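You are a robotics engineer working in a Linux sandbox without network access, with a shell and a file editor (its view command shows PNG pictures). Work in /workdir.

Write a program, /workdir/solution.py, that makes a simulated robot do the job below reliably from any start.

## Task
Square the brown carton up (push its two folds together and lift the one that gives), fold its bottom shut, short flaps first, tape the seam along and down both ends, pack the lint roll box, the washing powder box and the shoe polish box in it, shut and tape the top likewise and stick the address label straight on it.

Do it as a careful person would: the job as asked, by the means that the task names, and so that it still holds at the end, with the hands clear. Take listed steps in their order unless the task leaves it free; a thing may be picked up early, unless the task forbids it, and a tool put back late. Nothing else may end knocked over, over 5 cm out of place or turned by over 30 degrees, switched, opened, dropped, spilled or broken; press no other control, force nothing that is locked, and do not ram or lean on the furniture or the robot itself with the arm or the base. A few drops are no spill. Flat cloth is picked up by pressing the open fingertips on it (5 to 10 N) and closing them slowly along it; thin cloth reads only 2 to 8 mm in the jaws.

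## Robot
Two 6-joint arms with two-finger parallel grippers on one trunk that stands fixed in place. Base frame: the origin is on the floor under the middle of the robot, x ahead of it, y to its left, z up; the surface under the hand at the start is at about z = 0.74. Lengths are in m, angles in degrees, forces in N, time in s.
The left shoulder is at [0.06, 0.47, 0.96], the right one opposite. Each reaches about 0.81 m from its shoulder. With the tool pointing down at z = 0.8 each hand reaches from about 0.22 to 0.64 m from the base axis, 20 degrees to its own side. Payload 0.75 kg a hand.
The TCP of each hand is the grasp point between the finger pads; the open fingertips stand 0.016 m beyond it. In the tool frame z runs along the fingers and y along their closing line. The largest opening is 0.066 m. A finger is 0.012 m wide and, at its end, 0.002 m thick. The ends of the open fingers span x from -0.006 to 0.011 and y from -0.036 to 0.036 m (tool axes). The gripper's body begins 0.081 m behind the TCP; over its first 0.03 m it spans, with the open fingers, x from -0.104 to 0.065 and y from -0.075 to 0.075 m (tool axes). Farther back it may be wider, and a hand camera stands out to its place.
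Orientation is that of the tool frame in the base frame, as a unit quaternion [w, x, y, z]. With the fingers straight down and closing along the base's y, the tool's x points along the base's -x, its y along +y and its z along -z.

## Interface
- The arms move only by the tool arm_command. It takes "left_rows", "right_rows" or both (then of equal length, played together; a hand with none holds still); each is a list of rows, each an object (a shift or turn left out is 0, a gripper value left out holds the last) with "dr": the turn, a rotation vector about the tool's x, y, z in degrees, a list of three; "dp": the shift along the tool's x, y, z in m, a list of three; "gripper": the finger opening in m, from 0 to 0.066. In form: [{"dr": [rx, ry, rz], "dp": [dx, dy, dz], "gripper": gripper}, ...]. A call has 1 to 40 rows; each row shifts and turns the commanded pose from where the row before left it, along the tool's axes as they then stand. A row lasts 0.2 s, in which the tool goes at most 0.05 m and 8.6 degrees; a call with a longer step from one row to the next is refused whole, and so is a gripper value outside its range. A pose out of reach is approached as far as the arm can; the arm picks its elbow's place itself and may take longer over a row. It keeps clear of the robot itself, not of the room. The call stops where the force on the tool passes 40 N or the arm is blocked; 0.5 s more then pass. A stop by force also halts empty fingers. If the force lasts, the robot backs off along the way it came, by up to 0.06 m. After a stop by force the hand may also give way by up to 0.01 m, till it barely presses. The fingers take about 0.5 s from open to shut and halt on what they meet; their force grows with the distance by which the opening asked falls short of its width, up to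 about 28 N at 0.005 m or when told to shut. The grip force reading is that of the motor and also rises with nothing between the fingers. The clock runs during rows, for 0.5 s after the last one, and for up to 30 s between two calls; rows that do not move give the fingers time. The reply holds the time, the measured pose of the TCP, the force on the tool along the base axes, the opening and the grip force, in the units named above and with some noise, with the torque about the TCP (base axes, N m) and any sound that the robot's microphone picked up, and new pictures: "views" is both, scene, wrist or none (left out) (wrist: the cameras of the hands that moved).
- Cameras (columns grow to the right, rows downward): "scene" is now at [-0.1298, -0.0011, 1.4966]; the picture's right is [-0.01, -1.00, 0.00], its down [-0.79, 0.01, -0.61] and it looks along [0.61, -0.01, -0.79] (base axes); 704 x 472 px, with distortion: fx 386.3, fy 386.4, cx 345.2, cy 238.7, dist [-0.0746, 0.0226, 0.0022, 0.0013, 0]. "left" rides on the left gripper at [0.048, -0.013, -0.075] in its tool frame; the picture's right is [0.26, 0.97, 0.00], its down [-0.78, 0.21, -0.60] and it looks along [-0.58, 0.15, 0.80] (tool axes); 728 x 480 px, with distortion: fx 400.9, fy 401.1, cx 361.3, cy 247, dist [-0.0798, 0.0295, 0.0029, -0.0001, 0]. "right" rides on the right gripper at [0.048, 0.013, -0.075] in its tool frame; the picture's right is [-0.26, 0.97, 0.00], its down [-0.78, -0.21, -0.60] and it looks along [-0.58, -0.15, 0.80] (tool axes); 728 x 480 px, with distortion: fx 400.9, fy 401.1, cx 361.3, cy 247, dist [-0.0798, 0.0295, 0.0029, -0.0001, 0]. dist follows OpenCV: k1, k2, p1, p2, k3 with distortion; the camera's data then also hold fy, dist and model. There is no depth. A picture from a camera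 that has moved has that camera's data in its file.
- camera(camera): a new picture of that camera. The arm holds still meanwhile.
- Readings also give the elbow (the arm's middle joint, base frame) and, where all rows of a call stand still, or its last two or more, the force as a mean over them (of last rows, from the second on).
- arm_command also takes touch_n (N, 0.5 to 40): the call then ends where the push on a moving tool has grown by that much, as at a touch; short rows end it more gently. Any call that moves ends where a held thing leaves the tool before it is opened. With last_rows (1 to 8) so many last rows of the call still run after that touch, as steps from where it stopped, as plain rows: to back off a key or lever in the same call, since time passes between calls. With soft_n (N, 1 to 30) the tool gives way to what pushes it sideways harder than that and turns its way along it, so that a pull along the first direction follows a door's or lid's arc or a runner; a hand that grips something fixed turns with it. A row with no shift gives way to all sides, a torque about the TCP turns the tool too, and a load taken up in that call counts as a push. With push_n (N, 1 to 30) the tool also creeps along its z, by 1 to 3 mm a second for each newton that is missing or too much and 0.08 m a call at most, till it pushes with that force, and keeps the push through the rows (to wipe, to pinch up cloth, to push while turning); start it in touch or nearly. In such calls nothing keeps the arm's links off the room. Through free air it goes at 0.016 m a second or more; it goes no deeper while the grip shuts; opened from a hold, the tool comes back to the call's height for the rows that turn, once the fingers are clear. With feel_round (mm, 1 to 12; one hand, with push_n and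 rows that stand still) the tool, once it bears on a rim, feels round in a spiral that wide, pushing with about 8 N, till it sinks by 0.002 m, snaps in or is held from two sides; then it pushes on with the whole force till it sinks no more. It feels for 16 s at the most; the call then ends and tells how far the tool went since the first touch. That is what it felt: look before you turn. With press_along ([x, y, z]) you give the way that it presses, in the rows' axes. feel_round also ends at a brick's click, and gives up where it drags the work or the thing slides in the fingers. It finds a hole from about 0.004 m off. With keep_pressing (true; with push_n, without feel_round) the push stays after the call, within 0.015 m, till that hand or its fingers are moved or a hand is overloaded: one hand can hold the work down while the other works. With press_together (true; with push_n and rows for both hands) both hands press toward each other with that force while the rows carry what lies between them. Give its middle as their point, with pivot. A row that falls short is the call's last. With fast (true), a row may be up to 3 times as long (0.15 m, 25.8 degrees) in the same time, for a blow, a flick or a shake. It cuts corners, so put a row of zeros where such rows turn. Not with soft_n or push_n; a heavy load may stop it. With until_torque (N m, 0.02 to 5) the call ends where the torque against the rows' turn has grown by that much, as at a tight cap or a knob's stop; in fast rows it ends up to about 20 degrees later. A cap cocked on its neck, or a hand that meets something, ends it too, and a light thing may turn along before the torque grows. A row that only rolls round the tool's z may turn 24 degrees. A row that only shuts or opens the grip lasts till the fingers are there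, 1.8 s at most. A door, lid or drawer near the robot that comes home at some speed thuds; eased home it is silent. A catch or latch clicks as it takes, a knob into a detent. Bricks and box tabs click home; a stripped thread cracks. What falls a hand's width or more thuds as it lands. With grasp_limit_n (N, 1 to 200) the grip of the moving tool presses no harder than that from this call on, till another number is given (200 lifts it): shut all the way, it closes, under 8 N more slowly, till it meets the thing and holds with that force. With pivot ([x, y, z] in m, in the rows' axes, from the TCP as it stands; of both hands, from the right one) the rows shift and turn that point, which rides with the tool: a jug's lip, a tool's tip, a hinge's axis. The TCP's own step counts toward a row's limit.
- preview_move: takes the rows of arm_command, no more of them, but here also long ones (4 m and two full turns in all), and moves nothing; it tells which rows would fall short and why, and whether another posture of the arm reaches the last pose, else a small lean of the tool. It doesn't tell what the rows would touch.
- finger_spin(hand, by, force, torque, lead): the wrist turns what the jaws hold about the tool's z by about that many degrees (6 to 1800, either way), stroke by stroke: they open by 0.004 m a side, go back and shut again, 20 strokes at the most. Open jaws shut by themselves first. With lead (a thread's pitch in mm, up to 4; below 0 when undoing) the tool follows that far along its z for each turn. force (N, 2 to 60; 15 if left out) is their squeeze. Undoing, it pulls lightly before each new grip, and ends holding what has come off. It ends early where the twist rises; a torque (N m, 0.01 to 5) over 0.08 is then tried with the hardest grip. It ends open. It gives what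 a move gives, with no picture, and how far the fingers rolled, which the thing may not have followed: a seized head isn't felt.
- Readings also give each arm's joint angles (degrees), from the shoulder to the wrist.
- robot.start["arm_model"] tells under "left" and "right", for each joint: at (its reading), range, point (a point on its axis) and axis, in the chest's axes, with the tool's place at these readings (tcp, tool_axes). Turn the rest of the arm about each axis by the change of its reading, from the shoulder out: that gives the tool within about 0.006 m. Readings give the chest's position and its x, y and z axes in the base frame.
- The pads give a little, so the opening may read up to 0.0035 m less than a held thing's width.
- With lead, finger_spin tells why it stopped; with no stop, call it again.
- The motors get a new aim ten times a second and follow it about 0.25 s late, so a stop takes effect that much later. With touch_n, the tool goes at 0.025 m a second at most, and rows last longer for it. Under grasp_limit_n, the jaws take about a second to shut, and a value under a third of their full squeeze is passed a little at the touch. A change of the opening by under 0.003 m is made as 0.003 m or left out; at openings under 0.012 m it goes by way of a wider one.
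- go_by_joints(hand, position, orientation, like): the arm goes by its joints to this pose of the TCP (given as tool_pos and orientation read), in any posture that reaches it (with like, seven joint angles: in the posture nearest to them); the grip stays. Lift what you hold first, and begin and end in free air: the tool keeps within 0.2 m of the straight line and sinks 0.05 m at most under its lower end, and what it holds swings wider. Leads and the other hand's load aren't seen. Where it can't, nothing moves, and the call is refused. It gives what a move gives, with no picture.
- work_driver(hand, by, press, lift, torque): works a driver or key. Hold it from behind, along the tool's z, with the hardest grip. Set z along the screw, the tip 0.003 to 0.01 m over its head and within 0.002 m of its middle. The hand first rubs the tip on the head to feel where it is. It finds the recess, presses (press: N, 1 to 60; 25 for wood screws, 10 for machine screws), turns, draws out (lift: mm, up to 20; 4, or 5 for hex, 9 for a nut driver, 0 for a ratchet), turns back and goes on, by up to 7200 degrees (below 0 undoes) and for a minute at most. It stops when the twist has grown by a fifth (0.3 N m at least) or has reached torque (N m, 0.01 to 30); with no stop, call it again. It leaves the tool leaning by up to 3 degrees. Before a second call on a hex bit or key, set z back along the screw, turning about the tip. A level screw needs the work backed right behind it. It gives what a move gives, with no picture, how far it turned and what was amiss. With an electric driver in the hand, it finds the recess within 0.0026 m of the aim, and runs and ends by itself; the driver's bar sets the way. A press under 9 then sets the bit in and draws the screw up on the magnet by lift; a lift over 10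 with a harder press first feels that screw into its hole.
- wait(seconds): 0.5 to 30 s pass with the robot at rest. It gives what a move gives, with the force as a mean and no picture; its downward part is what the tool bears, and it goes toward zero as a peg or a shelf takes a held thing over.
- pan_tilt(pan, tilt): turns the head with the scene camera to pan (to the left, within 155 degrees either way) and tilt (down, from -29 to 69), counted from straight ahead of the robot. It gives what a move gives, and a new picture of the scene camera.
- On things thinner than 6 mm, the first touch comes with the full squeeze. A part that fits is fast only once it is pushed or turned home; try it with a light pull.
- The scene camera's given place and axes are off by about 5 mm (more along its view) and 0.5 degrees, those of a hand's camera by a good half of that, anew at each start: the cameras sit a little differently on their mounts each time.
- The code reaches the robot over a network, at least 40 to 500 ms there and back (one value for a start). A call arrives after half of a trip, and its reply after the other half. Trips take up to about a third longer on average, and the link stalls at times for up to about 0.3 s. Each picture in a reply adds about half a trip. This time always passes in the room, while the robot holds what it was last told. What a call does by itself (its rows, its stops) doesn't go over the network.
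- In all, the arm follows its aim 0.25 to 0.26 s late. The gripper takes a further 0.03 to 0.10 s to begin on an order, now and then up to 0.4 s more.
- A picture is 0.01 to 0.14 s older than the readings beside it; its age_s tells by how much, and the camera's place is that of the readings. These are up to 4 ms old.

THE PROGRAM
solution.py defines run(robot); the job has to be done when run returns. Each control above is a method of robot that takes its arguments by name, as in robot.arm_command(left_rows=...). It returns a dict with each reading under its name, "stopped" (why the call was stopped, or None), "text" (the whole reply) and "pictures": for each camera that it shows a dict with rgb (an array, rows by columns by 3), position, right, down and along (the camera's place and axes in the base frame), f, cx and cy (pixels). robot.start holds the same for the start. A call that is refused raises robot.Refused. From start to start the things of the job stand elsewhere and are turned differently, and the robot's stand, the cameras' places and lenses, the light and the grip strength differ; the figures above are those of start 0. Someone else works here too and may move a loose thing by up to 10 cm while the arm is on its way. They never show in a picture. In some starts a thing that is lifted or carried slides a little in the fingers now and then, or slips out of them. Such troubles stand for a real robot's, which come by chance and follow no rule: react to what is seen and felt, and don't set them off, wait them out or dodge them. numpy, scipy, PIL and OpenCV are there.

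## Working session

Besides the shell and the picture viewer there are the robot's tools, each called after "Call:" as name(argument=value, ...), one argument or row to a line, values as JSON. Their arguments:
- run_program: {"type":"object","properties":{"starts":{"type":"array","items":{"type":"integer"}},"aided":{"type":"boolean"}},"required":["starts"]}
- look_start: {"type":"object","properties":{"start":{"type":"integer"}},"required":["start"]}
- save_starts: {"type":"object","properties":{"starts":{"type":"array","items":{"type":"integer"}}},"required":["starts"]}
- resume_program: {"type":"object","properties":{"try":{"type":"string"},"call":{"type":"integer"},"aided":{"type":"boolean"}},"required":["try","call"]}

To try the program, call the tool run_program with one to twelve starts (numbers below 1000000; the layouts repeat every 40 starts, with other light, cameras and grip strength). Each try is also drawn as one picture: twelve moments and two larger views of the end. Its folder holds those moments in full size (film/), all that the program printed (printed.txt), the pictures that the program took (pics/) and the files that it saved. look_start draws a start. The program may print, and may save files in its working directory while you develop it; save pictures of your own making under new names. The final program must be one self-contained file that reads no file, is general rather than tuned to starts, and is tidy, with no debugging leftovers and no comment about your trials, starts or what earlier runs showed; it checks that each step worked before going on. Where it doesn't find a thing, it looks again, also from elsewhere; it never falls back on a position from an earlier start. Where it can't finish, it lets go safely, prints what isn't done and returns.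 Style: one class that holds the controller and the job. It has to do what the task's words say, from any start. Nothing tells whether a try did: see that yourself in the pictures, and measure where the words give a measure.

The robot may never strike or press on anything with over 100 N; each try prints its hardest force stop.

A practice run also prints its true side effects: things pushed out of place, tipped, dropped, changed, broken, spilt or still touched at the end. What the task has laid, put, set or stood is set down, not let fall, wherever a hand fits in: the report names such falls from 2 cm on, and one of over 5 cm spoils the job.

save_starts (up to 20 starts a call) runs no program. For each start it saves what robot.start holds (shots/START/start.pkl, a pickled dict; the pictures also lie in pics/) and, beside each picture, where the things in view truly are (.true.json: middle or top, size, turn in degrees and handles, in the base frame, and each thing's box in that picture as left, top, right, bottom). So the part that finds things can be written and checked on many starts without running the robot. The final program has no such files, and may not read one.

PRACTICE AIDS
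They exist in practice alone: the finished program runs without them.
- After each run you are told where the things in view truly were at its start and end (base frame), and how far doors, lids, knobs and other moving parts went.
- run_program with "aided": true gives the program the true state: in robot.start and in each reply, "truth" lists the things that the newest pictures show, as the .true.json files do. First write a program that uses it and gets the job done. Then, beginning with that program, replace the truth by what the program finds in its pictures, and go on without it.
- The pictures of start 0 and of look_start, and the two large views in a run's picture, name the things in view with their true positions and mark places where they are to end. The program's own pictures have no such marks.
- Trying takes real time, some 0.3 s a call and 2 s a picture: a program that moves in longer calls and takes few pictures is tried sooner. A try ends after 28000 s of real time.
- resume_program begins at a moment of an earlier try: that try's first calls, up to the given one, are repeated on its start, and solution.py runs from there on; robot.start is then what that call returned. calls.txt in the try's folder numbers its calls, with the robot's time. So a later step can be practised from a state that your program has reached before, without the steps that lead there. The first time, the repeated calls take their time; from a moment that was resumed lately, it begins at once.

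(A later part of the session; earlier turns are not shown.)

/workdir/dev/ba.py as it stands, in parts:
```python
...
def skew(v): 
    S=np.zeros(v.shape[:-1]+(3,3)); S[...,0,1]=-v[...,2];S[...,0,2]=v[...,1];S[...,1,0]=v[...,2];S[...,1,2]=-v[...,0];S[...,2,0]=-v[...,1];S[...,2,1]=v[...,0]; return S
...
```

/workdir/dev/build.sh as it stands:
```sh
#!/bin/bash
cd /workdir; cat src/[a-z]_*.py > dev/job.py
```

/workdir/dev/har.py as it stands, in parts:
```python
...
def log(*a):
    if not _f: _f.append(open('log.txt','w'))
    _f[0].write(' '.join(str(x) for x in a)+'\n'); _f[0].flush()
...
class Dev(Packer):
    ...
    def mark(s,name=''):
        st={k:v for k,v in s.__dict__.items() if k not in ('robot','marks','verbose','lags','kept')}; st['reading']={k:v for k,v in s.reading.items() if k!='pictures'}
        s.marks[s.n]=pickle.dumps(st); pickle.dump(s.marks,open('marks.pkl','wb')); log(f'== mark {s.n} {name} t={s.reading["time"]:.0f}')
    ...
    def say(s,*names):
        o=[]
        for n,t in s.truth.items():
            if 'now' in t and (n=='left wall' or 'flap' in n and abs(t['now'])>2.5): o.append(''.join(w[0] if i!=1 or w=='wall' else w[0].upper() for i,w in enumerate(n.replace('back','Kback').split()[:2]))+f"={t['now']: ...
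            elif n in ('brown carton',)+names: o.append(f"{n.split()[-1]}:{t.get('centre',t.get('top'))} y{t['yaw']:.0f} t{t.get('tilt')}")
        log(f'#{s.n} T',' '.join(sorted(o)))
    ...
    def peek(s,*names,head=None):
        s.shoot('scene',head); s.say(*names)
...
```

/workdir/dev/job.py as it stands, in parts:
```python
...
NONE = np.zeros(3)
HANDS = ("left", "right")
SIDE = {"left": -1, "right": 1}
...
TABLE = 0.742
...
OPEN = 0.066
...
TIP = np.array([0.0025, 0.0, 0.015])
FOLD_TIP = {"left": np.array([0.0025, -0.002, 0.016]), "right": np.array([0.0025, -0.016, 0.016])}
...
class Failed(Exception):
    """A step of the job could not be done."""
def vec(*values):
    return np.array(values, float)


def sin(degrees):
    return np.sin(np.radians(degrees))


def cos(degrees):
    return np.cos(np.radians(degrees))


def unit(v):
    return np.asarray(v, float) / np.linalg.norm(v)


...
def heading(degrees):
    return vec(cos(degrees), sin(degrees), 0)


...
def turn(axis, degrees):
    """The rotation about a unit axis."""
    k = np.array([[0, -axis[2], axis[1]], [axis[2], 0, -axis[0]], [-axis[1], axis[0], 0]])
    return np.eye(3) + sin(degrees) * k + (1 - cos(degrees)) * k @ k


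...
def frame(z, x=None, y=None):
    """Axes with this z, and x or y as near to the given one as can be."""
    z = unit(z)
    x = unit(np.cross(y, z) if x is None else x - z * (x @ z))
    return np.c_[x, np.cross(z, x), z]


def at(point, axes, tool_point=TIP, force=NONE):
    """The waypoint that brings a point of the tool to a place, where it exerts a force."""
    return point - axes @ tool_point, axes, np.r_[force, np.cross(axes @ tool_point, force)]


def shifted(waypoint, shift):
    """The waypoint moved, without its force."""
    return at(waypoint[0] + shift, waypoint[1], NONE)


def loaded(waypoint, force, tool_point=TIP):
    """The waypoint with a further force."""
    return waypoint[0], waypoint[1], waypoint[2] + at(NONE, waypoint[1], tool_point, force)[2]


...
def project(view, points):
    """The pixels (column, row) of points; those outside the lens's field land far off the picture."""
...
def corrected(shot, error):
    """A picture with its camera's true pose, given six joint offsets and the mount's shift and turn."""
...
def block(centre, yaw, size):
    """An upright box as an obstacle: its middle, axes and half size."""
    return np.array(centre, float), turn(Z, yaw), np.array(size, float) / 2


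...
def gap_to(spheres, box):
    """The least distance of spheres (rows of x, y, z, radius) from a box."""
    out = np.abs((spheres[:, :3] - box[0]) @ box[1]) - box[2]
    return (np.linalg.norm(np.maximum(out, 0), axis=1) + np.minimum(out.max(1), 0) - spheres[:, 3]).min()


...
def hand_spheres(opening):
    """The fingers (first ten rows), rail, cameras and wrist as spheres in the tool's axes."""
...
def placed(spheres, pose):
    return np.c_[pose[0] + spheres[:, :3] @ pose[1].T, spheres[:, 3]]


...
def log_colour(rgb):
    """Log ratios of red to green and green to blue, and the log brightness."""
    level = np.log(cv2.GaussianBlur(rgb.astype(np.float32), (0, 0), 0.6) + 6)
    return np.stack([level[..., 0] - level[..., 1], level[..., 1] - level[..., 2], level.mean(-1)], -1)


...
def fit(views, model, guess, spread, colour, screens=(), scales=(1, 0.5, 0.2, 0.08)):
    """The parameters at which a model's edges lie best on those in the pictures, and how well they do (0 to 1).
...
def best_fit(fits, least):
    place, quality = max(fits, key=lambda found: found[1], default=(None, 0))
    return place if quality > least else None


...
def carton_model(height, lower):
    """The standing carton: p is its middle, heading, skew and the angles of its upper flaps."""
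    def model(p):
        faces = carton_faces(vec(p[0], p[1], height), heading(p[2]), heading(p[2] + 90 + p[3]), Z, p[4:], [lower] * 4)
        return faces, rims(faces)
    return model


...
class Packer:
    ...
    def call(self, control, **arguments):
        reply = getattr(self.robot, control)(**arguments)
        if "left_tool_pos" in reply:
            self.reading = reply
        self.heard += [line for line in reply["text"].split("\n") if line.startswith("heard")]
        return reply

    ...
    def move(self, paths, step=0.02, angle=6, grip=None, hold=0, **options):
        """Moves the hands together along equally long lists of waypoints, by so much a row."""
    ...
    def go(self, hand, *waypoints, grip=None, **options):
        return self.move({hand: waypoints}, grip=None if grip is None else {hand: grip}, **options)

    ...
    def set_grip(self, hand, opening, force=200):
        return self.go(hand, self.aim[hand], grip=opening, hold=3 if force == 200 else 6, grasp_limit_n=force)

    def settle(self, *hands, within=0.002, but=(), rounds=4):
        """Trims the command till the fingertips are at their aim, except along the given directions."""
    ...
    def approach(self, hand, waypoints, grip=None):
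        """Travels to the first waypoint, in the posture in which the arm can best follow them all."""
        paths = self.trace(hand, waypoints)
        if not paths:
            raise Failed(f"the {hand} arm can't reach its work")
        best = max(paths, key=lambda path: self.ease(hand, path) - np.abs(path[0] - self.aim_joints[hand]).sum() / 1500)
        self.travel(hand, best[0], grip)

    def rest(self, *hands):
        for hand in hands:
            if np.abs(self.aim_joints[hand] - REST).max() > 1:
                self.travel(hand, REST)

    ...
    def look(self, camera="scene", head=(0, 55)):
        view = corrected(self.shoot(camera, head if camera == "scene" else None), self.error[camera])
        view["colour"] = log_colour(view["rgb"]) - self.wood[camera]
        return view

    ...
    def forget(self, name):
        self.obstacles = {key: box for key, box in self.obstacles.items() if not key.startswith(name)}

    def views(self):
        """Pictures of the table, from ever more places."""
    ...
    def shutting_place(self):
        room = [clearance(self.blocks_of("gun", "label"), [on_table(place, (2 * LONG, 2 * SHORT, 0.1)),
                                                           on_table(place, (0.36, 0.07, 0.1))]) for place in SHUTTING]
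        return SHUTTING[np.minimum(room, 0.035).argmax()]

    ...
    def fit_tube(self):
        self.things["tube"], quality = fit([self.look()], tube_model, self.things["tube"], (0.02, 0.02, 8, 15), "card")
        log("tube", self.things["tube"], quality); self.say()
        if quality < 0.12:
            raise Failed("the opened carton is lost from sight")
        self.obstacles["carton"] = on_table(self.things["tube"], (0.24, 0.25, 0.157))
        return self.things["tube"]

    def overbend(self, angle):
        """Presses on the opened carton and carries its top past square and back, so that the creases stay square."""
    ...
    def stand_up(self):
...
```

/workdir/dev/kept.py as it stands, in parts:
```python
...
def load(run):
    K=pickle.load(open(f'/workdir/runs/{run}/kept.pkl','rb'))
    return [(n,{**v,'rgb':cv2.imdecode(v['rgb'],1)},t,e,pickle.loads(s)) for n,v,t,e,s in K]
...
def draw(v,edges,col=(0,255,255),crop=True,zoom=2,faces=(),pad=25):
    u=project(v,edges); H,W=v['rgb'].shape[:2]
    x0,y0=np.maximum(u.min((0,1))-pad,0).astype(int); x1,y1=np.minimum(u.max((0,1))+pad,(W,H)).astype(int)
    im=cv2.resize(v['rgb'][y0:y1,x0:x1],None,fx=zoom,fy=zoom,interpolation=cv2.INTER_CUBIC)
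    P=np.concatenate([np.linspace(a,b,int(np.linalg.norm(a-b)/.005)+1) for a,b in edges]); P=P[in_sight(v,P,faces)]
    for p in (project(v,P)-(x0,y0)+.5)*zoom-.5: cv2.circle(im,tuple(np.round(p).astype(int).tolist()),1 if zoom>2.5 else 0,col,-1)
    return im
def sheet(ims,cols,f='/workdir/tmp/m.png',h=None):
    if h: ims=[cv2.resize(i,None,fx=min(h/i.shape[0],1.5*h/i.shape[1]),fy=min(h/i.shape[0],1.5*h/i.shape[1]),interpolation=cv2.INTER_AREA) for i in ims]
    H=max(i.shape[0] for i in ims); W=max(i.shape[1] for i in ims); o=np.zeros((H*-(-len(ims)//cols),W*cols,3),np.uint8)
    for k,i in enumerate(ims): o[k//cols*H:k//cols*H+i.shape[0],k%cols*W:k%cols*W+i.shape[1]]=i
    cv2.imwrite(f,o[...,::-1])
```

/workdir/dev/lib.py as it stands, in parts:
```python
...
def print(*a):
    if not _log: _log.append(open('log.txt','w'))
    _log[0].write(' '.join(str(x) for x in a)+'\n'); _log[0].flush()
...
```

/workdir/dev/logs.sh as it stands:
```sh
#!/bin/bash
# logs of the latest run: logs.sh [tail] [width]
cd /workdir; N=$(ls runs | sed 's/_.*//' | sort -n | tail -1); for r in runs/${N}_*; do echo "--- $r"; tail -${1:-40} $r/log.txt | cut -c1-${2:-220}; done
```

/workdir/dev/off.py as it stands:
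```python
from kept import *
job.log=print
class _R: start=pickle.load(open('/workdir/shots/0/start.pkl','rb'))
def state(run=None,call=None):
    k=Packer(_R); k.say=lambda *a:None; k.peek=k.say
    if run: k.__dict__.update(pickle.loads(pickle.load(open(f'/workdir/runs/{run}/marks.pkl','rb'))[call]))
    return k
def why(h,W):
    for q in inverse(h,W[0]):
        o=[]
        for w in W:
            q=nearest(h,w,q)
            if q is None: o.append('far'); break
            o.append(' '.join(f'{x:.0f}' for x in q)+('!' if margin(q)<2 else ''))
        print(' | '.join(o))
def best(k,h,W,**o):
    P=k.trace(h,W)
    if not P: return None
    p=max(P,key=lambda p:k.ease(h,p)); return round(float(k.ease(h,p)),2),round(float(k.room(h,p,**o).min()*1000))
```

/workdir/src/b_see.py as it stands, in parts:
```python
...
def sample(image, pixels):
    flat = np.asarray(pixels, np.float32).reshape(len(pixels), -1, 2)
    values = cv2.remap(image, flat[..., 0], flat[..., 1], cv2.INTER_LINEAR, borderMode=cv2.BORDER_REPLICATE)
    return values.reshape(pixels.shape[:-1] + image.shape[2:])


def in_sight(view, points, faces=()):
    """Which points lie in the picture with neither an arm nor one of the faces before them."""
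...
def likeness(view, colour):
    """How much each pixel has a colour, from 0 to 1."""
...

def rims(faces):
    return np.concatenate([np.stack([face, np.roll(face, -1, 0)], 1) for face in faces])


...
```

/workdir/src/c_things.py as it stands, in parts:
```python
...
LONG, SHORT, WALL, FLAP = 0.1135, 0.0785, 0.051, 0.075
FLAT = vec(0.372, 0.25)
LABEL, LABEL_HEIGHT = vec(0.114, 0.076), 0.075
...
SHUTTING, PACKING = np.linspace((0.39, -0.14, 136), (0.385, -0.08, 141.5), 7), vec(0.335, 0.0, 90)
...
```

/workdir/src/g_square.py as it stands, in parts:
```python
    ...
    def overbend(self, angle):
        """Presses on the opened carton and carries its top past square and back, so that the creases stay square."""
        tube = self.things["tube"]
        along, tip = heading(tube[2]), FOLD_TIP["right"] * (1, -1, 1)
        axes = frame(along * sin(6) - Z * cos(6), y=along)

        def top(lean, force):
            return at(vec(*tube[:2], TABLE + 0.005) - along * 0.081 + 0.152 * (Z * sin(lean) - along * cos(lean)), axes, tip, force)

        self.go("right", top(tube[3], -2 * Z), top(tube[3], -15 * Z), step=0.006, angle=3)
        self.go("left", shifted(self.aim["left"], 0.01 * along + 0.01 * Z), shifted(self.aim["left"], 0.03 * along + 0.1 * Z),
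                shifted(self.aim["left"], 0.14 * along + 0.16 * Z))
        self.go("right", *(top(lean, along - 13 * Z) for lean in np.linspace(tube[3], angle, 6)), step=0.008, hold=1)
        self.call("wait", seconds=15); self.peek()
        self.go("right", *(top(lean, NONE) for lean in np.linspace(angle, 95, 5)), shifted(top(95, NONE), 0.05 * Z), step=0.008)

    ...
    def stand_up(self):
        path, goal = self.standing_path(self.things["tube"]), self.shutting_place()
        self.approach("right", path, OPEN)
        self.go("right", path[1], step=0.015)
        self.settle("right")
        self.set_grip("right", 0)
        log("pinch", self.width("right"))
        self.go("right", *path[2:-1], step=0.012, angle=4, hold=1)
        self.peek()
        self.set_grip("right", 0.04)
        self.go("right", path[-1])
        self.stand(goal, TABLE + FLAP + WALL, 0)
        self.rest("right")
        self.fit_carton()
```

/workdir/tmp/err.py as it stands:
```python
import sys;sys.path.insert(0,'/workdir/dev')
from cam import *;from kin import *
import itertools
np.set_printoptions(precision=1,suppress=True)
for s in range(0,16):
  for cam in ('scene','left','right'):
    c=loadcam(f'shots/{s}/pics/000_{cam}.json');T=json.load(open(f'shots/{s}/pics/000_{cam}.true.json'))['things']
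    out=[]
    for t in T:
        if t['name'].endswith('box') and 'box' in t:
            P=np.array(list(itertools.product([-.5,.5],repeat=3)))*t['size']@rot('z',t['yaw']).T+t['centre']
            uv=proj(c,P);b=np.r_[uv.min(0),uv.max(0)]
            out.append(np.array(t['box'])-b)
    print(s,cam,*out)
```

Call:
resume_program(
  try="076_start0",
  call=106,
  aided=true,
)

```text
start 0: the program ran to its end; ended at 210 s after 12 calls; force stops 0; side effects: post carton right is still touched; picture: runs/079_start0/film.png
truly, at the start (base frame, m): brown carton middle [0.405, 0.005, 0.742], turned -90.0 degrees; lint roll box middle [0.595, 0.079, 0.763], turned 138.0 degrees; brown carton inside top [0.36, 0.005, 0.818], turned -90.0 degrees; washing powder box middle [0.629, -0.098, 0.76], turned 10.0 degrees; shoe polish box middle [0.6, -0.205, 0.758], turned -177.0 degrees; address label middle [0.55, 0.22, 0.815], turned -90.0 degrees; brown carton back bottom flap middle [0.316, -0.145, 0.751], turned to 0.0 degrees (shut 90.0, open 0.0); brown carton back wall middle [0.405, -0.145, 0.751], turned to 178.0 degrees (shut 90.0, open 0.0); brown carton left bottom flap middle [0.32, 0.04, 0.748], turned to 0.0 degrees (shut 90.0, open 0.0); brown carton front bottom flap middle [0.316, 0.005, 0.742], turned to 0.0 degrees (shut 90.0, open 0.0); brown carton back top flap middle [0.494, -0.145, 0.751], turned to 0.0 degrees (shut 90.0, open 0.0); brown carton left wall middle [0.405, 0.04, 0.748], turned to 2.0 degrees (shut 90.0, open 0.0); brown carton left top flap middle [0.49, 0.04, 0.748], turned to 0.0 degrees (shut 90.0, open 0.0); brown carton front top flap middle [0.494, 0.005, 0.742], turned to 0.0 degrees (shut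 90.0, open 0.0); label feeder middle [0.576, 0.22, 0.777], turned -90.0 degrees; red tape gun middle [0.444, -0.403, 0.769], turned 5.0 degrees
truly, at the end (base frame, m): brown carton middle [0.355, -0.655, 0.9], turned -135.0 degrees; lint roll box middle [0.595, 0.079, 0.763], turned 138.0 degrees; washing powder box middle [0.629, -0.098, 0.76], turned 10.0 degrees; shoe polish box middle [0.601, -0.206, 0.758], turned -175.0 degrees; address label middle [0.55, 0.22, 0.815], turned -90.0 degrees; brown carton right wall middle [0.34, -0.608, 1.04], turned to 77.7 degrees (shut 90.0, open 0.0); brown carton back wall middle [0.369, -0.516, 0.965], turned to 102.3 degrees (shut 90.0, open 0.0); brown carton right top flap middle [0.422, -0.623, 1.054], turned to 0.0 degrees (shut 90.0, open 0.0); brown carton right bottom flap middle [0.257, -0.593, 1.026], turned to 0.0 degrees (shut 90.0, open 0.0); brown carton back top flap middle [0.455, -0.532, 0.98], turned to 0.0 degrees (shut 90.0, open 0.0); brown carton back bottom flap middle [0.283, -0.501, 0.95], turned to 0.0 degrees (shut 90.0, open 0.0); brown carton front top flap middle [0.441, -0.67, 0.915], turned to 0.8 degrees (shut 90.0, open 0.0); brown carton front bottom flap middle [0.269, -0.639, 0.886], turned to 1.1 degrees (shut 90.0, open 0.0); brown carton left wall middle [0.385, -0.563, 0.825], turned to 77.7 degrees (shut 90.0, open 0.0); brown carton left bottom flap middle [0.302, -0.549, 0.812], turned to 0.6 degrees (shut 90.0, open 0.0); red tape gun middle [0.443, -0.403, 0.769], turned 5.0 degrees
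truly, parts that move: brown carton back bottom flap turns from 90 (shut) to 0 (open) degrees: 0 at the start, 0 to 0 on the way, 0 at the end; brown carton back wall turns from 90 (shut) to 0 (open) degrees: 178 at the start, 45 to 178 on the way, 102.3 at the end; brown carton left bottom flap turns from 90 (shut) to 0 (open) degrees: 0 at the start, 0 to 0.6 on the way, 0.6 at the end; brown carton front bottom flap turns from 90 (shut) to 0 (open) degrees: 0 at the start, 0 to 1.1 on the way, 1.1 at the end; brown carton back top flap turns from 90 (shut) to 0 (open) degrees: 0 at the start, 0 to 0 on the way, 0 at the end; brown carton left wall turns from 90 (shut) to 0 (open) degrees: 2 at the start, 2 to 135 on the way, 77.7 at the end; brown carton left top flap turns from 90 (shut) to 0 (open) degrees: 0 at the start, 0 to 0 on the way, 0 at the end; brown carton front top flap turns from 90 (shut) to 0 (open) degrees: 0 at the start, 0 to 0.8 on the way, 0.8 at the end
```

```bash
cd /workdir; dev/logs.sh
```

```text
--- runs/079_start0
tube [ 0.411 -0.078 88.072 89.031] 0.2668995463396174
#107 T carton:[0.407, -0.076, 0.752] y-90 t5 lw=94
#112 T carton:[0.411, -0.099, 0.742] y-91 t0 lw=135
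tube [  0.428  -0.069  92.713 111.5  ] 0.021031423864587163
#118 T carton:[0.355, -0.655, 0.9] y-136 t77 lw=78
         ~^^^
  File "solution.py", line 4, in f
    d.forget('flat'); d.fit_tube(); d.overbend(128); d.rest(*HANDS); d.fit_tube(); d.mark('square')
                                                                     ~~~~~~~~~~^^
  File "/workdir/dev/job.py", line 1208, in fit_tube
    raise Failed("the opened carton is lost from sight")
job.Failed: the opened carton is lost from sight
```

```bash
cd /workdir; cat > dev/film.py <<'E'
# film.py run idx,idx,... [x0 y0 x1 y1] [cols] : crops of film frames ('k' prefix: kept pictures)
from kept import *
import glob
run=sys.argv[1]; run=sorted(glob.glob(f'/workdir/runs/{run}*'))[0].split('/')[-1]
F=sorted(glob.glob(f'/workdir/runs/{run}/film/*.png')); box=[int(a) for a in sys.argv[3:7]] or [0,0,728,480]; ims=[]
for t in sys.argv[2].split(','):
    im=load(run)[int(t[1:])][1]['rgb'] if t[0]=='k' else cv2.imread(F[int(t)])[...,::-1]
    ims.append(np.ascontiguousarray(im[box[1]:box[3],box[0]:box[2]] if im.shape[1]!=728 else im))
cols=int(sys.argv[7]) if len(sys.argv)>7 else min(len(ims),3); w=min(1100//cols,700)
sheet([cv2.resize(i,None,fx=w/i.shape[1],fy=w/i.shape[1],interpolation=cv2.INTER_CUBIC) for i in ims],cols)
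E
python dev/film.py 079 6,7,8,9,10,11 300 60 620 340; ls runs/079_start0/film
```

```text
00_128s.png
01_139s.png
02_147s.png
03_156s.png
04_167s.png
05_172s.png
06_182s.png
07_197s.png
08_197s.png
09_209s.png
10_210s.png
11_210s.png
```

View /workdir/tmp/m.png

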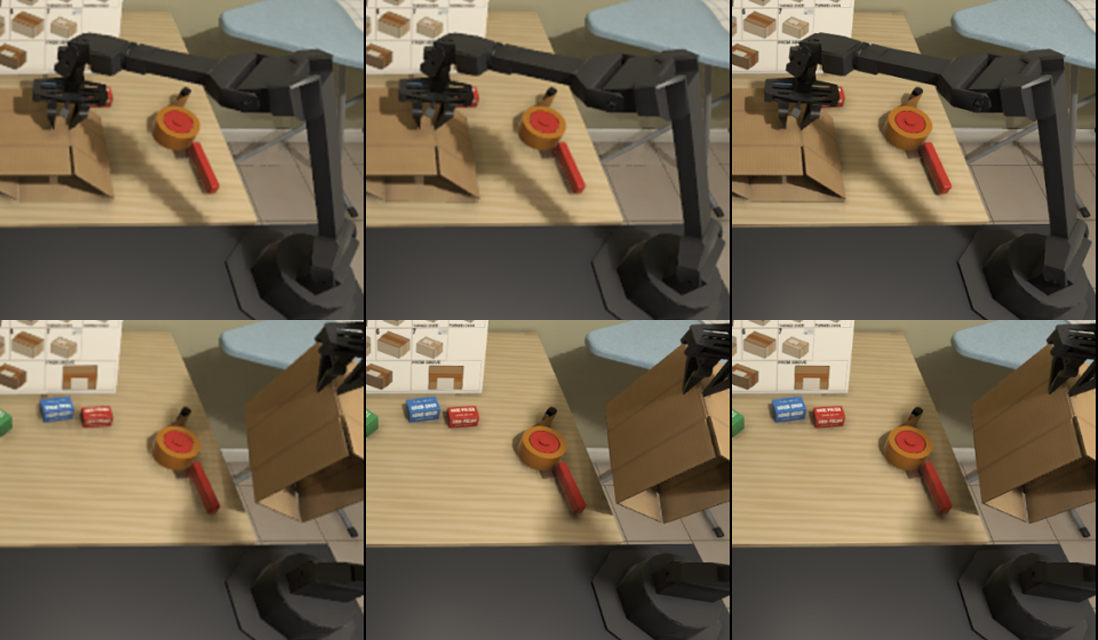

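```bash
cd /workdir; cat >> dev/off.py <<'E'
def getview(run,i=-1):
    n,s,t,e,(c,th,w)=load(run)[i]; v=corrected(s,e[s['camera']]); v['colour']=log_colour(v['rgb'])-w[s['camera']]; return v,t,c
E
cat > tmp/q.py <<'E'
import sys,time; sys.path.insert(0,'/workdir/dev')
from off import *
v,t,c=getview('078_start0'); M=carton_model(.868,0); ims=[]
for g,sp in (((.39,-.14,136,-12,0,0,0,0),(.02,.02,8,14,5,5,5,10)),((.39,-.14,136,-12,0,0,0,0),(.02,.02,8,14,20,20,20,20)),((.38,-.12,136,-20,0,0,0,0),(.02,.02,8,8,5,5,5,10))):
    t0=time.time(); p,q=fit([v],M,g,sp,'card'); print(p,q,time.time()-t0); ims.append(draw(v,M(p)[1],faces=M(p)[0]))
sheet(ims,3)
E
python tmp/q.py
```

```text
[  0.383   -0.1075 135.8842 -23.9692  -0.5535   1.1795  -0.6876   0.3697] 0.2846860527911954 0.4494798183441162
[  0.3832  -0.1075 135.9628 -24.0961  -0.6895   1.1396  -1.568    0.4284] 0.2836598247550463 0.4470541477203369
[  0.3821  -0.1071 135.7901 -24.3268   0.1224   0.9602   0.7459   0.0982] 0.2886495376520844 0.4701073169708252
```

View /workdir/tmp/m.png

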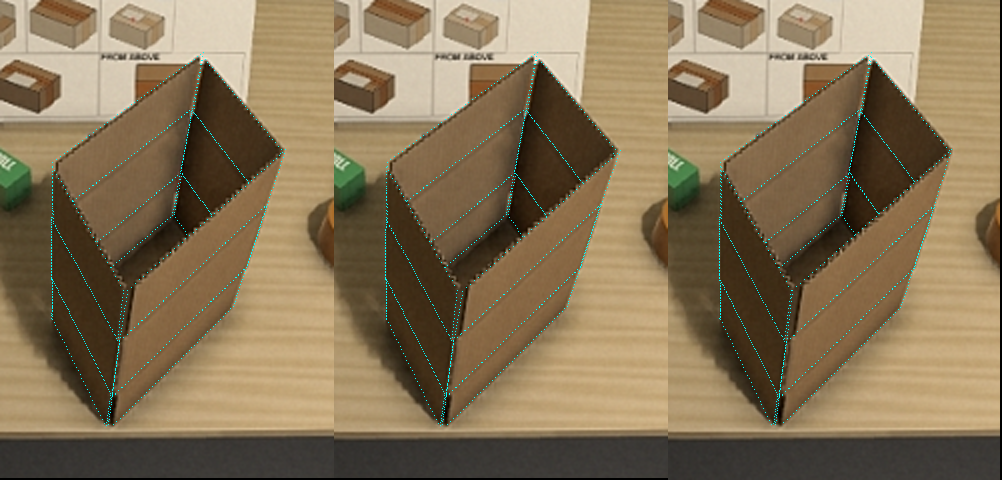

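```bash
cd /workdir; python - <<'E'
s=open('src/g_square.py').read()
s=s.replace('''        self.call("wait", seconds=15); self.peek()
''','')
i=s.index('        along, tip = heading(tube[2]), FOLD_TIP'); j=s.index('        self.go("left", shifted(self.aim["left"], 0.01 * along')
s=s[:i]+'''        along = heading(tube[2])
        axes = frame(along * sin(6) - Z * cos(6), y=along)

        def top(lean, force, inward=0.018):
            return at(vec(*tube[:2], TABLE + 0.005) + along * (inward - 0.097) + 0.152 * (Z * sin(lean) - along * cos(lean)),
                      axes, force=force)

        self.go("right", top(tube[3], -2 * Z, 0), top(tube[3], -8 * Z, 0), step=0.006, angle=3)
        self.go("right", top(tube[3], -8 * Z), grip=0.004, hold=2)
'''+s[j:]
s=s.replace('''        self.stand(goal, TABLE + FLAP + WALL, 0)
        self.rest("right")
        self.fit_carton()
''','''        self.stand(goal, 0)
        self.carton[3] = -15
        self.rest("right")
        self.find_carton()
''')
open('src/g_square.py','w').write(s)
open('src/h_flaps.py','w').write('''
    # The standing carton. Its sides are the near and far end and the right and left long side.

    def stand(self, place, lower):
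        """Notes where the carton stands with its upper flaps open; lower is the angle of the flaps beneath."""
        self.carton, self.lower = np.r_[place[:3], np.zeros(5)], lower
        self.height = TABLE + WALL + (0.001 if lower else FLAP)
        self.enclose()

    def enclose(self):
        axes = turn(Z, self.carton[2])
        points = np.concatenate(carton_model(self.height, self.lower)(self.carton)[0]) @ axes
        self.obstacles["carton"] = block(axes @ (points.min(0) + points.max(0)) / 2, self.carton[2], np.ptp(points, 0))

    def fit_carton(self, views, shift=(0, 0), spread=(0.02, 0.02, 8, 12, 15, 15, 15, 15)):
        return fit(views, carton_model(self.height, self.lower), self.carton + np.r_[shift, np.zeros(6)], spread, "card")

    def find_carton(self):
        """Measures the carton anew, and searches for it if it is not where it was."""
        for view in self.views():
            fits = [self.fit_carton([view])]
            if fits[0][1] < 0.22:
                fits += [self.fit_carton([view], shift) for shift in itertools.product(np.linspace(-0.09, 0.09, 6), repeat=2)]
            place = best_fit(fits, 0.16)
            log("carton", place, fits[0][1], max(f[1] for f in fits)); self.say()
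            if place is not None:
                self.carton = place
                return self.enclose()
        raise Failed("the carton is lost from sight")

    def rim(self):
        """The middle of the carton's upper face and the ways from there to its near end and to its right side."""
        return vec(*self.carton[:2], self.height + WALL + 0.001), heading(self.carton[2]), heading(self.carton[2] + 90)

    def at_ends(self, place, z, force=0.0, gap=0.0, pitch=40.0, roll=0.0):
        """Waypoints that hold the carton by its end walls: between the open left fingers' tips and the shut right ones.

        Its place is given by x, y, heading and skew."""
        centre, along, normal = vec(*place[:2], z), heading(place[2]), heading(place[2] + place[3])
        left = frame(-normal * cos(pitch) - Z * sin(pitch), x=-Z) @ turn(Z, roll)
        right = frame(heading(90 + 0.4 * (place[2] - 90)) * cos(pitch) - Z * sin(pitch), x=-Z)
        return {hand: at(centre - SIDE[hand] * (along * LONG + normal * gap), axes,
                         vec(0.0025 + 0.0085 * np.clip(pitch / 15, 0, 1) * np.sign(axes[2, 0]), 0, 0.016), SIDE[hand] * along * force)
                for hand, axes in zip(HANDS, (left, right))}

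    def together(self, *stages, **options):
        return self.move({hand: [stage[hand] for stage in stages] for hand in HANDS}, **options)

    def take_carton(self, z, later, roll=0.0):
        """Squeezes the carton between both hands at height z, in postures that suit the later stages."""
        for hand in HANDS:
            beside = self.at_ends(self.carton, z, gap=0.02, roll=roll)[hand]
            self.approach(hand, [shifted(beside, 0.03 * Z), beside] + [stage[hand] for stage in later], OPEN * (hand == "left"))
        self.find_carton()
        self.together(self.at_ends(self.carton, z, gap=0.015, roll=roll))
        self.settle(*HANDS)
        self.together(*(self.at_ends(self.carton, z, force, roll=roll) for force in (0, SQUEEZE)), step=0.005, hold=1)

    def release_carton(self, place, z, roll=0.0):
        self.together(self.at_ends(place, z, roll=roll), self.at_ends(place, z, gap=0.02, roll=roll),
                      self.at_ends(place, z + 0.04, gap=0.03, roll=roll), step=0.01)
        self.carton[:4] = place
        self.enclose()

    def carry_carton(self, goal, skew=0.0):
        """Brings the carton to a goal; a skew beyond square leaves it square."""
        z, goal = self.height + 0.015 * (self.lower > 0), np.r_[goal, skew]
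        self.take_carton(z, [self.at_ends(goal, z)])
        self.together(self.at_ends(self.carton, z + 0.006, SQUEEZE), self.at_ends(goal, z + 0.006, SQUEEZE),
                      self.at_ends(goal, z, SQUEEZE), step=0.008, angle=3, hold=1)
        self.peek()
        self.release_carton(goal, z)
        self.carton[3] = 0
        self.find_carton()

    def on_flap(self, side, angle, radius, offset=0.0, clear=0.0):
        """A point over a flap's outside, at a radius from its hinge; the offset goes to the left side or the near end."""
        middle, along, right = self.rim()
        out = (along, -along, right, -right)[side]
        hinge = middle + (out * (LONG - 0.002) - right * offset - 0.004 * Z if side < 2 else out * (SHORT - 0.002) + along * offset - 0.001 * Z)
        return hinge + radius * (Z * cos(angle) - out * sin(angle)) + clear * (out * cos(angle) + Z * sin(angle))

    def flap_paths(self):
        """For each flap, the waypoints of the fingertip that folds it, with the way back for the far one."""
        middle, along, right = self.rim()
        near, side, left = (frame(-way * cos(pitch) - Z * sin(pitch), x=-Z) for way, pitch in ((along, 32), (right, 35), (along, 45)))
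        far = frame(-right * sin(12) - Z * cos(12), x=right)
        inner, outer = vec(0.0025, np.sign(far[:, 1] @ along) * 0.034, 0.015), vec(0.006, -np.sign(left[:, 1] @ right) * 0.033, 0.014)

        def arc(flap, axes, tip, radius, offset, clear, end):
            start = min(self.carton[4 + flap], 30)
            path = [at(self.on_flap(flap, angle, np.interp(angle, (10, 50), radius), offset, clear), axes, tip)
                    for angle in np.linspace(start, end, 9)]
            ready = shifted(path[0], 0.015 * (along, -along, right, -right)[flap])
            return [shifted(ready, 0.04 * Z), ready, *path]

        return (arc(NEAR, near, TIP, (0.055, 0.043), 0.03, 0.007, 100), arc(FAR, far, inner, (0.06, 0.05), 0.02, 0.003, 100),
                arc(RIGHT, side, TIP, (0.055, 0.05), -0.01, 0.007, 90), arc(LEFT, left, outer, (0.052, 0.046), 0.06, 0.004, 90))

    def fold_short_flaps(self):
        """Folds both short flaps in; the far one is creased right down to its wall, so that it stays."""
        for hand, path in zip(HANDS, self.flap_paths()):
            self.approach(hand, path, OPEN * (hand == "right"))
        self.find_carton()
        (near, far, _, _), (middle, along, right) = self.flap_paths(), self.rim()
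        self.move({"left": near[:2], "right": far[:2]})
        self.settle(*HANDS)
        for i in (2, 5, 8):
            self.move({"left": near[i:i + 3], "right": far[i:i + 3]}, step=0.006); self.peek()
        self.go("left", loaded(near[-1], -9 * Z, vec(0.02, 0, -0.03)), hold=1); self.peek()
        axes = far[0][1]
        deeper = [shifted(far[-1], self.on_flap(FAR, angle, 0.05) - self.on_flap(FAR, 100, 0.05)) for angle in (100, 118, 135)]
        self.go("right", *deeper, at(self.on_flap(FAR, 180, 0.04, 0.02), axes), step=0.006); self.peek()
        self.set_grip("right", 0, 10); self.peek()
        self.set_grip("right", OPEN)
        self.go("right", *deeper[::-1], shifted(far[-1], 0.05 * Z), shifted(far[-1], 0.11 * Z - 0.03 * along), step=0.012); self.peek()

    def fold_long_flaps(self):
        """Folds the long flaps in; the left hand ends with a finger on each."""
        (_, _, side, left), (middle, along, right) = self.flap_paths(), self.rim()
        self.approach("right", side, 0)
        self.go("right", side[1])
        self.go("right", *side[2:7], step=0.006); self.peek()
        self.go("right", *side[7:], loaded(side[-1], -10 * Z), step=0.006, hold=1); self.peek()
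        near = shifted(self.aim["left"], NONE)
        self.go("left", near, shifted(near, 0.03 * Z + 0.01 * along), shifted(near, 0.11 * Z + 0.01 * along), step=0.012)
        self.go("left", left[0], grip=OPEN, hold=1)
        self.go("left", left[1]); self.peek()
        self.go("left", *left[2:7], step=0.006); self.peek()
        self.go("left", *left[7:], step=0.006); self.peek()
        self.go("left", at(middle + 0.06 * along, left[0][1], vec(0.011, 0, 0.016), -14 * Z), hold=1)
        self.go("right", side[-1], shifted(side[-1], 0.05 * Z + 0.05 * right))
        self.carton[3:] = 0, 90, 90, 90, 90
        self.enclose()
''')
s=open('src/c_things.py').read()
s=s.replace('''FLAT = vec(0.372''','''NEAR, FAR, RIGHT, LEFT = range(4)
SQUEEZE = 8
FLAT = vec(0.372''')
open('src/c_things.py','w').write(s)
E
dev/build.sh; cat >> dev/off.py <<'E'
def facegap(k,h,w,opening,flaps=None,skip=10):
    c=k.carton.copy()
    if flaps is not None: c[4:]=flaps
    S=placed(np.r_[hand_spheres(opening),k.held[h]][skip:],w); g=[]
    for f in carton_model(k.height,k.lower)(c)[0]:
        u,v=f[1]-f[0],f[2]-f[1]; g.append(gap_to(S,(f.mean(0),np.c_[unit(u),unit(v),unit(np.cross(u,v))],vec(np.linalg.norm(u)/2,np.linalg.norm(v)/2,.001))))
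    return round(min(g)*1000)
E
cat > tmp/q.py <<'E'
import sys,time; sys.path.insert(0,'/workdir/dev')
from off import *
k=state('078_start0',125)
for lower in (0,90):
  for g in (0,6):
    k.stand(SHUTTING[g],lower); print(lower,g)
    for h,W,o in zip(('left','right','right','left'),k.flap_paths(),(0,OPEN,0,OPEN)): print('  ',h,best(k,h,W,ignore=['carton'],opening=o),min(facegap(k,h,w,o,(90,90,0,0)) for w in W),end='')
    print()
    for roll in (0,180):
        print('   ends',[(best(k,h,[k.at_ends(np.r_[p,0],k.height+.015,roll=roll)[h] for p in (SHUTTING[g],PACKING)],ignore=['carton']),facegap(k,h,k.at_ends(k.carton,k.height+.015,roll=roll)[h],0)) for h in HANDS])
E
python tmp/q.py
```

```text
0 0
   left (0.79, 118) 27   right (1.0, 158) 17   right (0.14, 100) 14   left (1.0, 142) 11
   ends [(None, 36), ((1.0, 96), 30)]
   ends [(None, 43), ((1.0, 96), 30)]
0 6
   left (1.0, 107) 27   right (0.98, 157) 17   right (0.14, 125) 14   left (1.0, 135) 11
   ends [(None, 36), ((1.0, 116), 26)]
   ends [(None, 43), ((1.0, 116), 26)]
90 0
   left (0.84, 72) 27   right (1.0, 94) 17   right (0.31, 73) 14   left (0.95, 84) 11
   ends [((0.62, 16), 36), ((1.0, 22), 30)]
   ends [(None, 43), ((1.0, 22), 30)]
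90 6
   left (1.0, 59) 27   right (1.0, 94) 17   right (0.32, 97) 14   left (0.87, 74) 11
   ends [((0.83, -2), 36), ((1.0, 59), 26)]
   ends [(None, 43), ((1.0, 59), 26)]
```

```bash
cd /workdir; python - <<'E'
s=open('src/h_flaps.py').read()
s=s.replace('''        left = frame(-normal * cos(pitch) - Z * sin(pitch), x=-Z) @ turn(Z, roll)
        right = frame(heading(90 + 0.4 * (place[2] - 90)) * cos(pitch) - Z * sin(pitch), x=-Z)
''','''        left = frame(-heading(90 + 0.15 * (place[2] - 90)) * cos(pitch) - Z * sin(pitch), x=-Z)
        right = frame(normal * cos(pitch) - Z * sin(pitch), x=-Z) @ turn(Z, roll)
''').replace("between the open left fingers' tips and the shut right ones","between the shut left fingers and the open right ones")
s=s.replace('''for stage in later], OPEN * (hand == "left"))''','''for stage in later], OPEN * (hand == "right"))''')
s=s.replace('''((along, 32), (right, 35), (along, 45)))''','''((along, 32), (unit(right - 0.5 * along), 38), (along, 45)))''')
open('src/h_flaps.py','w').write(s)
E
dev/build.sh; python tmp/q.py;  cat > solution.py <<'E'
import sys; sys.path.insert(0,'/workdir/dev')
from har import *
def f(d):
    d.forget('flat'); d.fit_tube(); d.overbend(128); d.rest(*HANDS); d.fit_tube(); d.mark('square')
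    d.stand_up(); d.mark('stand'); d.carry_carton(d.shutting_place(),8); d.mark('carried')
    d.fold_short_flaps(); d.mark('short'); d.fold_long_flaps(); d.peek(); d.mark('long')
def run(robot): go(robot,f,('076_start0',106))
E
```

```text
0 0
   left (0.79, 118) 27   right (1.0, 158) 17   right (1.0, 130) -13   left (1.0, 142) 11
   ends [((0.79, 105), 16), ((1.0, 101), 36)]
   ends [((0.79, 105), 16), ((1.0, 68), 43)]
0 6
   left (1.0, 107) 27   right (0.98, 157) 17   right (1.0, 149) -13   left (1.0, 135) 11
   ends [((0.8, 99), 11), ((0.68, 113), 36)]
   ends [((0.8, 99), 11), ((0.62, 83), 43)]
90 0
   left (0.84, 72) 27   right (1.0, 94) 17   right (1.0, 107) -13   left (0.95, 84) 11
   ends [((0.79, 47), 16), ((0.94, 36), 36)]
   ends [((0.79, 47), 16), ((0.89, -2), 43)]
90 6
   left (1.0, 59) 27   right (1.0, 94) 17   right (1.0, 108) -13   left (0.87, 74) 11
   ends [((0.92, 36), 11), ((0.26, 46), 36)]
   ends [((0.92, 36), 11), ((0.19, 18), 43)]
```

Call:
resume_program(
  try="076_start0",
  call=106,
  aided=true,
)

```text
start 0: the program ran to its end; ended at 347 s after 86 calls; force stops 0; side effects: none; picture: runs/080_start0/film.png
truly, at the start (base frame, m): brown carton middle [0.405, 0.005, 0.742], turned -90.0 degrees; lint roll box middle [0.595, 0.079, 0.763], turned 138.0 degrees; brown carton inside top [0.36, 0.005, 0.818], turned -90.0 degrees; washing powder box middle [0.629, -0.098, 0.76], turned 10.0 degrees; shoe polish box middle [0.6, -0.205, 0.758], turned -177.0 degrees; address label middle [0.55, 0.22, 0.815], turned -90.0 degrees; brown carton back bottom flap middle [0.316, -0.145, 0.751], turned to 0.0 degrees (shut 90.0, open 0.0); brown carton back wall middle [0.405, -0.145, 0.751], turned to 178.0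 degrees (shut 90.0, open 0.0); brown carton left bottom flap middle [0.32, 0.04, 0.748], turned to 0.0 degrees (shut 90.0, open 0.0); brown carton front bottom flap middle [0.316, 0.005, 0.742], turned to 0.0 degrees (shut 90.0, open 0.0); brown carton back top flap middle [0.494, -0.145, 0.751], turned to 0.0 degrees (shut 90.0, open 0.0); brown carton left wall middle [0.405, 0.04, 0.748], turned to 2.0 degrees (shut 90.0, open 0.0); brown carton left top flap middle [0.49, 0.04, 0.748], turned to 0.0 degrees (shut 90.0, open 0.0); brown carton front top flap middle [0.494, 0.005, 0.742], turned to 0.0 degrees (shut 90.0, open 0.0); label feeder middle [0.576, 0.22, 0.777], turned -90.0 degrees; red tape gun middle [0.444, -0.403, 0.769], turned 5.0 degrees
truly, at the end (base frame, m): brown carton middle [0.269, -0.126, 0.866], turned -41.0 degrees; lint roll box middle [0.595, 0.079, 0.763], turned 138.0 degrees; brown carton inside top [0.32, -0.069, 0.911], turned -41.0 degrees; washing powder box middle [0.629, -0.098, 0.76], turned 10.0 degrees; address label middle [0.55, 0.22, 0.815], turned -90.0 degrees; brown carton front bottom flap middle [0.269, -0.126, 0.955], turned to 0.2 degrees (shut 90.0, open 0.0); brown carton left bottom flap middle [0.249, -0.008, 0.951], turned to 9.9 degrees (shut 90.0, open 0.0); brown carton left wall middle [0.245, -0.003, 0.866], turned to 80.7 degrees (shut 90.0, open 0.0); brown carton left top flap middle [0.245, -0.004, 0.782], turned to 0.9 degrees (shut 90.0, open 0.0); brown carton front top flap middle [0.269, -0.126, 0.778], turned to -0.3 degrees (shut 90.0, open 0.0); brown carton back bottom flap middle [0.387, -0.028, 0.955], turned to 0.6 degrees (shut 90.0, open 0.0); brown carton right bottom flap middle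 [0.412, -0.151, 0.951], turned to 0.6 degrees (shut 90.0, open 0.0); brown carton back wall middle [0.387, -0.028, 0.866], turned to 99.3 degrees (shut 90.0, open 0.0); brown carton right wall middle [0.412, -0.151, 0.866], turned to 80.7 degrees (shut 90.0, open 0.0); brown carton back top flap middle [0.387, -0.029, 0.778], turned to 1.2 degrees (shut 90.0, open 0.0); brown carton right top flap middle [0.412, -0.151, 0.782], turned to 0.0 degrees (shut 90.0, open 0.0)
truly, parts that move: brown carton back bottom flap turns from 90 (shut) to 0 (open) degrees: 0 at the start, -6.7 to 8.9 on the way, 0.6 at the end; brown carton back wall turns from 90 (shut) to 0 (open) degrees: 178 at the start, 45 to 178 on the way, 99.3 at the end; brown carton left bottom flap turns from 90 (shut) to 0 (open) degrees: 0 at the start, -2.1 to 31.6 on the way, 9.9 at the end; brown carton front bottom flap turns from 90 (shut) to 0 (open) degrees: 0 at the start, -1.6 to 0.2 on the way, 0.2 at the end; brown carton back top flap turns from 90 (shut) to 0 (open) degrees: 0 at the start, 0 to 11 on the way, 1.2 at the end; brown carton left wall turns from 90 (shut) to 0 (open) degrees: 2 at the start, 2 to 135 on the way, 80.7 at the end; brown carton left top flap turns from 90 (shut) to 0 (open) degrees: 0 at the start, -0.7 to 0.9 on the way, 0.9 at the end; brown carton front top flap turns from 90 (shut) to 0 (open) degrees: 0 at the start, -2.2 to 0.7 on the way, -0.3 at the end
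```

```bash
cd /workdir; dev/logs.sh
```

```text
--- runs/080_start0
tube [ 0.411 -0.078 88.272 88.956] 0.26728208612204524
#107 T carton:[0.407, -0.076, 0.752] y-90 t5 lw=94
tube [ 0.408 -0.057 88.795 80.973] 0.3247002222322605
#117 T carton:[0.412, -0.06, 0.742] y-92 t0 lw=81
== mark 117 square t=195
pinch 0.0173
#125 T KB=9 KT=3 carton:[0.313, -0.139, 0.866] y-44 t90 lw=67
carton [  0.384  -0.108 135.563 -23.385  -0.292   1.196  -0.508   0.622] 0.2801809873249953 0.2801809873249953
#130 T KB=9 KT=3 carton:[0.312, -0.14, 0.866] y-44 t90 lw=67
== mark 130 stand t=227
carton [  0.383  -0.108 135.832 -23.728  -0.771   1.863  -1.7     0.271] 0.26793586182664464 0.26793586182664464
#138 T carton:[0.312, -0.14, 0.866] y-44 t90 lw=67
#146 T carton:[0.362, -0.163, 0.866] y-10 t90 lw=57
carton [  0.253  -0.061 158.573  -8.22   16.467  12.146   8.383   2.41 ] 0.12635284997062804 0.16619085405249268
#148 T carton:[0.365, -0.166, 0.866] y-11 t90 lw=60
== mark 148 carried t=257
carton [  0.197  -0.044 158.857 -17.018  19.701   3.489   0.198  11.454] 0.14773911006466317 0.24034339790200887
#156 T carton:[0.37, -0.163, 0.866] y-8 t90 lw=60
#159 T carton:[0.35, -0.164, 0.873] y-13 t91 lw=70
#161 T carton:[0.336, -0.155, 0.883] y-13 t93 lw=70
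#163 T carton:[0.297, -0.166, 0.875] y-23 t91 lw=75
#165 T carton:[0.265, -0.164, 0.867] y-35 t90 lw=76
#167 T KT=11 carton:[0.255, -0.16, 0.87] y-43 t89 lB=15 lw=83
#169 T KT=11 carton:[0.255, -0.159, 0.871] y-43 t89 lB=17 lw=83
#172 T carton:[0.266, -0.154, 0.866] y-34 t90 lB=10 lw=82
== mark 172 short t=318
#179 T carton:[0.266, -0.141, 0.866] y-38 t90 lB=10 lw=82
#181 T carton:[0.271, -0.124, 0.866] y-41 t90 lB=10 lw=81
#185 T carton:[0.271, -0.124, 0.866] y-41 t90 lB=10 lw=81
#187 T carton:[0.271, -0.124, 0.866] y-41 t90 lB=10 lw=81
#189 T carton:[0.271, -0.124, 0.866] y-41 t90 lB=10 lw=81
#192 T carton:[0.269, -0.126, 0.866] y-41 t90 lB=10 lw=81
== mark 192 long t=347
```

```bash
cd /workdir; python dev/film.py 080 k4,k5,k6 180 60 640 360
```

```text
(no output)
```

View /workdir/tmp/m.png

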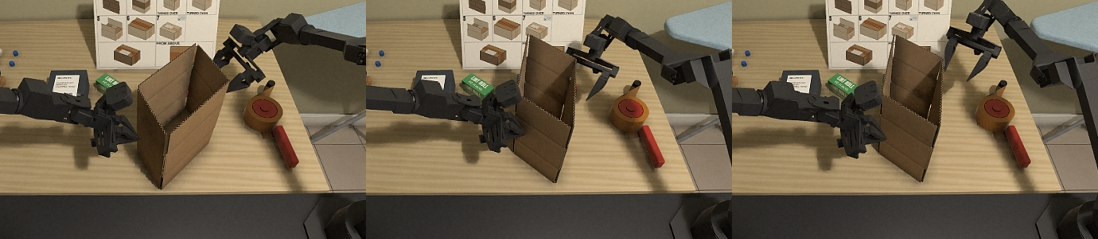

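```bash
cd /workdir; python - <<'E'
s=open('src/g_square.py').read()
i=s.index('        self.peek()\n        self.set_grip("right", 0.04)')
s=s[:i]+'''        self.stand(goal, 0)
        middle, along, right = self.rim()
        push = [at(middle + along * (LONG + gap) + 0.04 * right - 0.03 * Z, frame(-along * cos(32) - Z * sin(32), x=-Z))
                for gap in (0.08, -0.005, 0.04)]
        self.approach("left", push, 0)
        self.go("left", push[1], step=0.008, hold=2)
        self.peek()
        self.go("left", push[2], step=0.006)
        self.set_grip("right", 0.04)
        self.go("right", path[-1])
        self.find_carton()
'''
open('src/g_square.py','w').write(s)
s=open('src/h_flaps.py').read()
i=s.index('    def fit_carton('); j=s.index('    def rim(')
s=s[:i]+'''    def fit_carton(self, view, shift=NONE):
        model = carton_model(self.height, self.lower)
        place, quality = fit([view], model, self.carton + np.r_[shift, np.zeros(5)], (0.02, 0.02, 10, 12, 15, 15, 15, 15), "card")
        return place, quality * coverage(view, model(place)[0], "card")

    def carton_stayed(self):
        """Measures the carton past the arms; false if it is no longer where it was."""
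        place, quality = self.fit_carton(self.look())
        log("stayed", place, quality); self.say()
        stayed = quality > 0.17 and np.all(np.abs(place - self.carton)[:3] < (0.012, 0.012, 6))
        if stayed:
            self.carton = place
        return stayed

    def find_carton(self):
        """Measures the carton with the arms out of the way, and searches for it if need be."""
        self.rest(*HANDS)
        for view in self.views():
            fits = [self.fit_carton(view)]
            if fits[0][1] < 0.22:
                model = carton_model(self.height, self.lower)
                shifts = itertools.product(np.linspace(-0.12, 0.12, 9), np.linspace(-0.12, 0.12, 9), range(-45, 46, 15))
                shifts = sorted(shifts, key=lambda shift: -coverage(view, model(self.carton + np.r_[shift, np.zeros(5)])[0], "card"))
                fits += [self.fit_carton(view, shift) for shift in shifts[:25]]
            place = best_fit(fits, 0.17)
            log("carton", place, fits[0][1], max(f[1] for f in fits)); self.say()
            if place is not None:
                self.carton = place
                return self.enclose()
        raise Failed("the carton is lost from sight")

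    def get_ready(self, plan, openings, home=None):
        """Takes hands to the start of their paths, which plan gives for the carton as it stands.

        If the carton has been moved meanwhile, it is found again and, given its home, carried back there."""
        for _ in range(3):
            if home is not None and np.any(np.abs(self.carton[:3] - home) > (0.02, 0.02, 6)):
                self.carry_carton(home)
            for hand, path in plan().items():
                self.approach(hand, path, openings[hand])
            if self.carton_stayed():
                return plan()
            self.find_carton()
        raise Failed("the carton doesn't stay in its place")

'''+s[j:]
i=s.index('    def take_carton('); j=s.index('    def release_carton(')
s=s[:i]+'''    def take_carton(self, z, later, roll=0.0):
        """Squeezes the carton between both hands at height z, in postures that suit the later stages."""
        def plan():
            stages = [self.at_ends(self.carton, z + lift, gap=0.02, roll=roll) for lift in (0.03, 0)] + later
            return {hand: [stage[hand] for stage in stages] for hand in HANDS}

        self.get_ready(plan, {"left": 0, "right": OPEN})
        self.together(self.at_ends(self.carton, z, gap=0.015, roll=roll))
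        self.settle(*HANDS)
        self.together(*(self.at_ends(self.carton, z, force, roll=roll) for force in (0, SQUEEZE)), step=0.005, hold=1)

'''+s[j:]
s=s.replace('''    def carry_carton(self, goal, skew=0.0):
        """Brings the carton to a goal; a skew beyond square leaves it square."""
        z, goal = self.height + 0.015 * (self.lower > 0), np.r_[goal, skew]''','''    def carry_carton(self, goal):
        z, goal = self.height + 0.015 * (self.lower > 0), np.r_[goal, 0]''').replace('''        self.carton[3] = 0
        self.find_carton()''','''        self.find_carton()''')
s=s.replace('''        for hand, path in zip(HANDS, self.flap_paths()):
            self.approach(hand, path, OPEN * (hand == "right"))
        self.find_carton()
        (near, far, _, _), (middle, along, right) = self.flap_paths(), self.rim()
''','''        self.get_ready(lambda: dict(zip(HANDS, self.flap_paths())), {"left": 0, "right": OPEN}, self.shutting_place())
        (near, far, _, _), (middle, along, right) = self.flap_paths(), self.rim()
''')
open('src/h_flaps.py','w').write(s)
s=open('src/b_see.py').read()
s=s.replace('''def rims(faces):''','''def coverage(view, faces, colour):
    """The share of the faces that shows a colour, as far as they are in sight."""
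    points = np.concatenate([0.75 * face + 0.25 * face.mean(0) for face in faces])
    seen = in_sight(view, points)
    shades = {"colour": sample(view["colour"], project(view, points))}
    return likeness(shades, colour)[seen].sum() / max(seen.sum(), 0.4 * len(seen))


def rims(faces):''')
open('src/b_see.py','w').write(s)
E
dev/build.sh; cat > solution.py <<'E'
import sys; sys.path.insert(0,'/workdir/dev')
from har import *
def f(d):
    d.stand_up(); d.mark('stand')
    d.fold_short_flaps(); d.mark('short'); d.fold_long_flaps(); d.peek(); d.mark('long')
def run(robot): go(robot,f,('080_start0',117))
E
```

```text
(no output)
```

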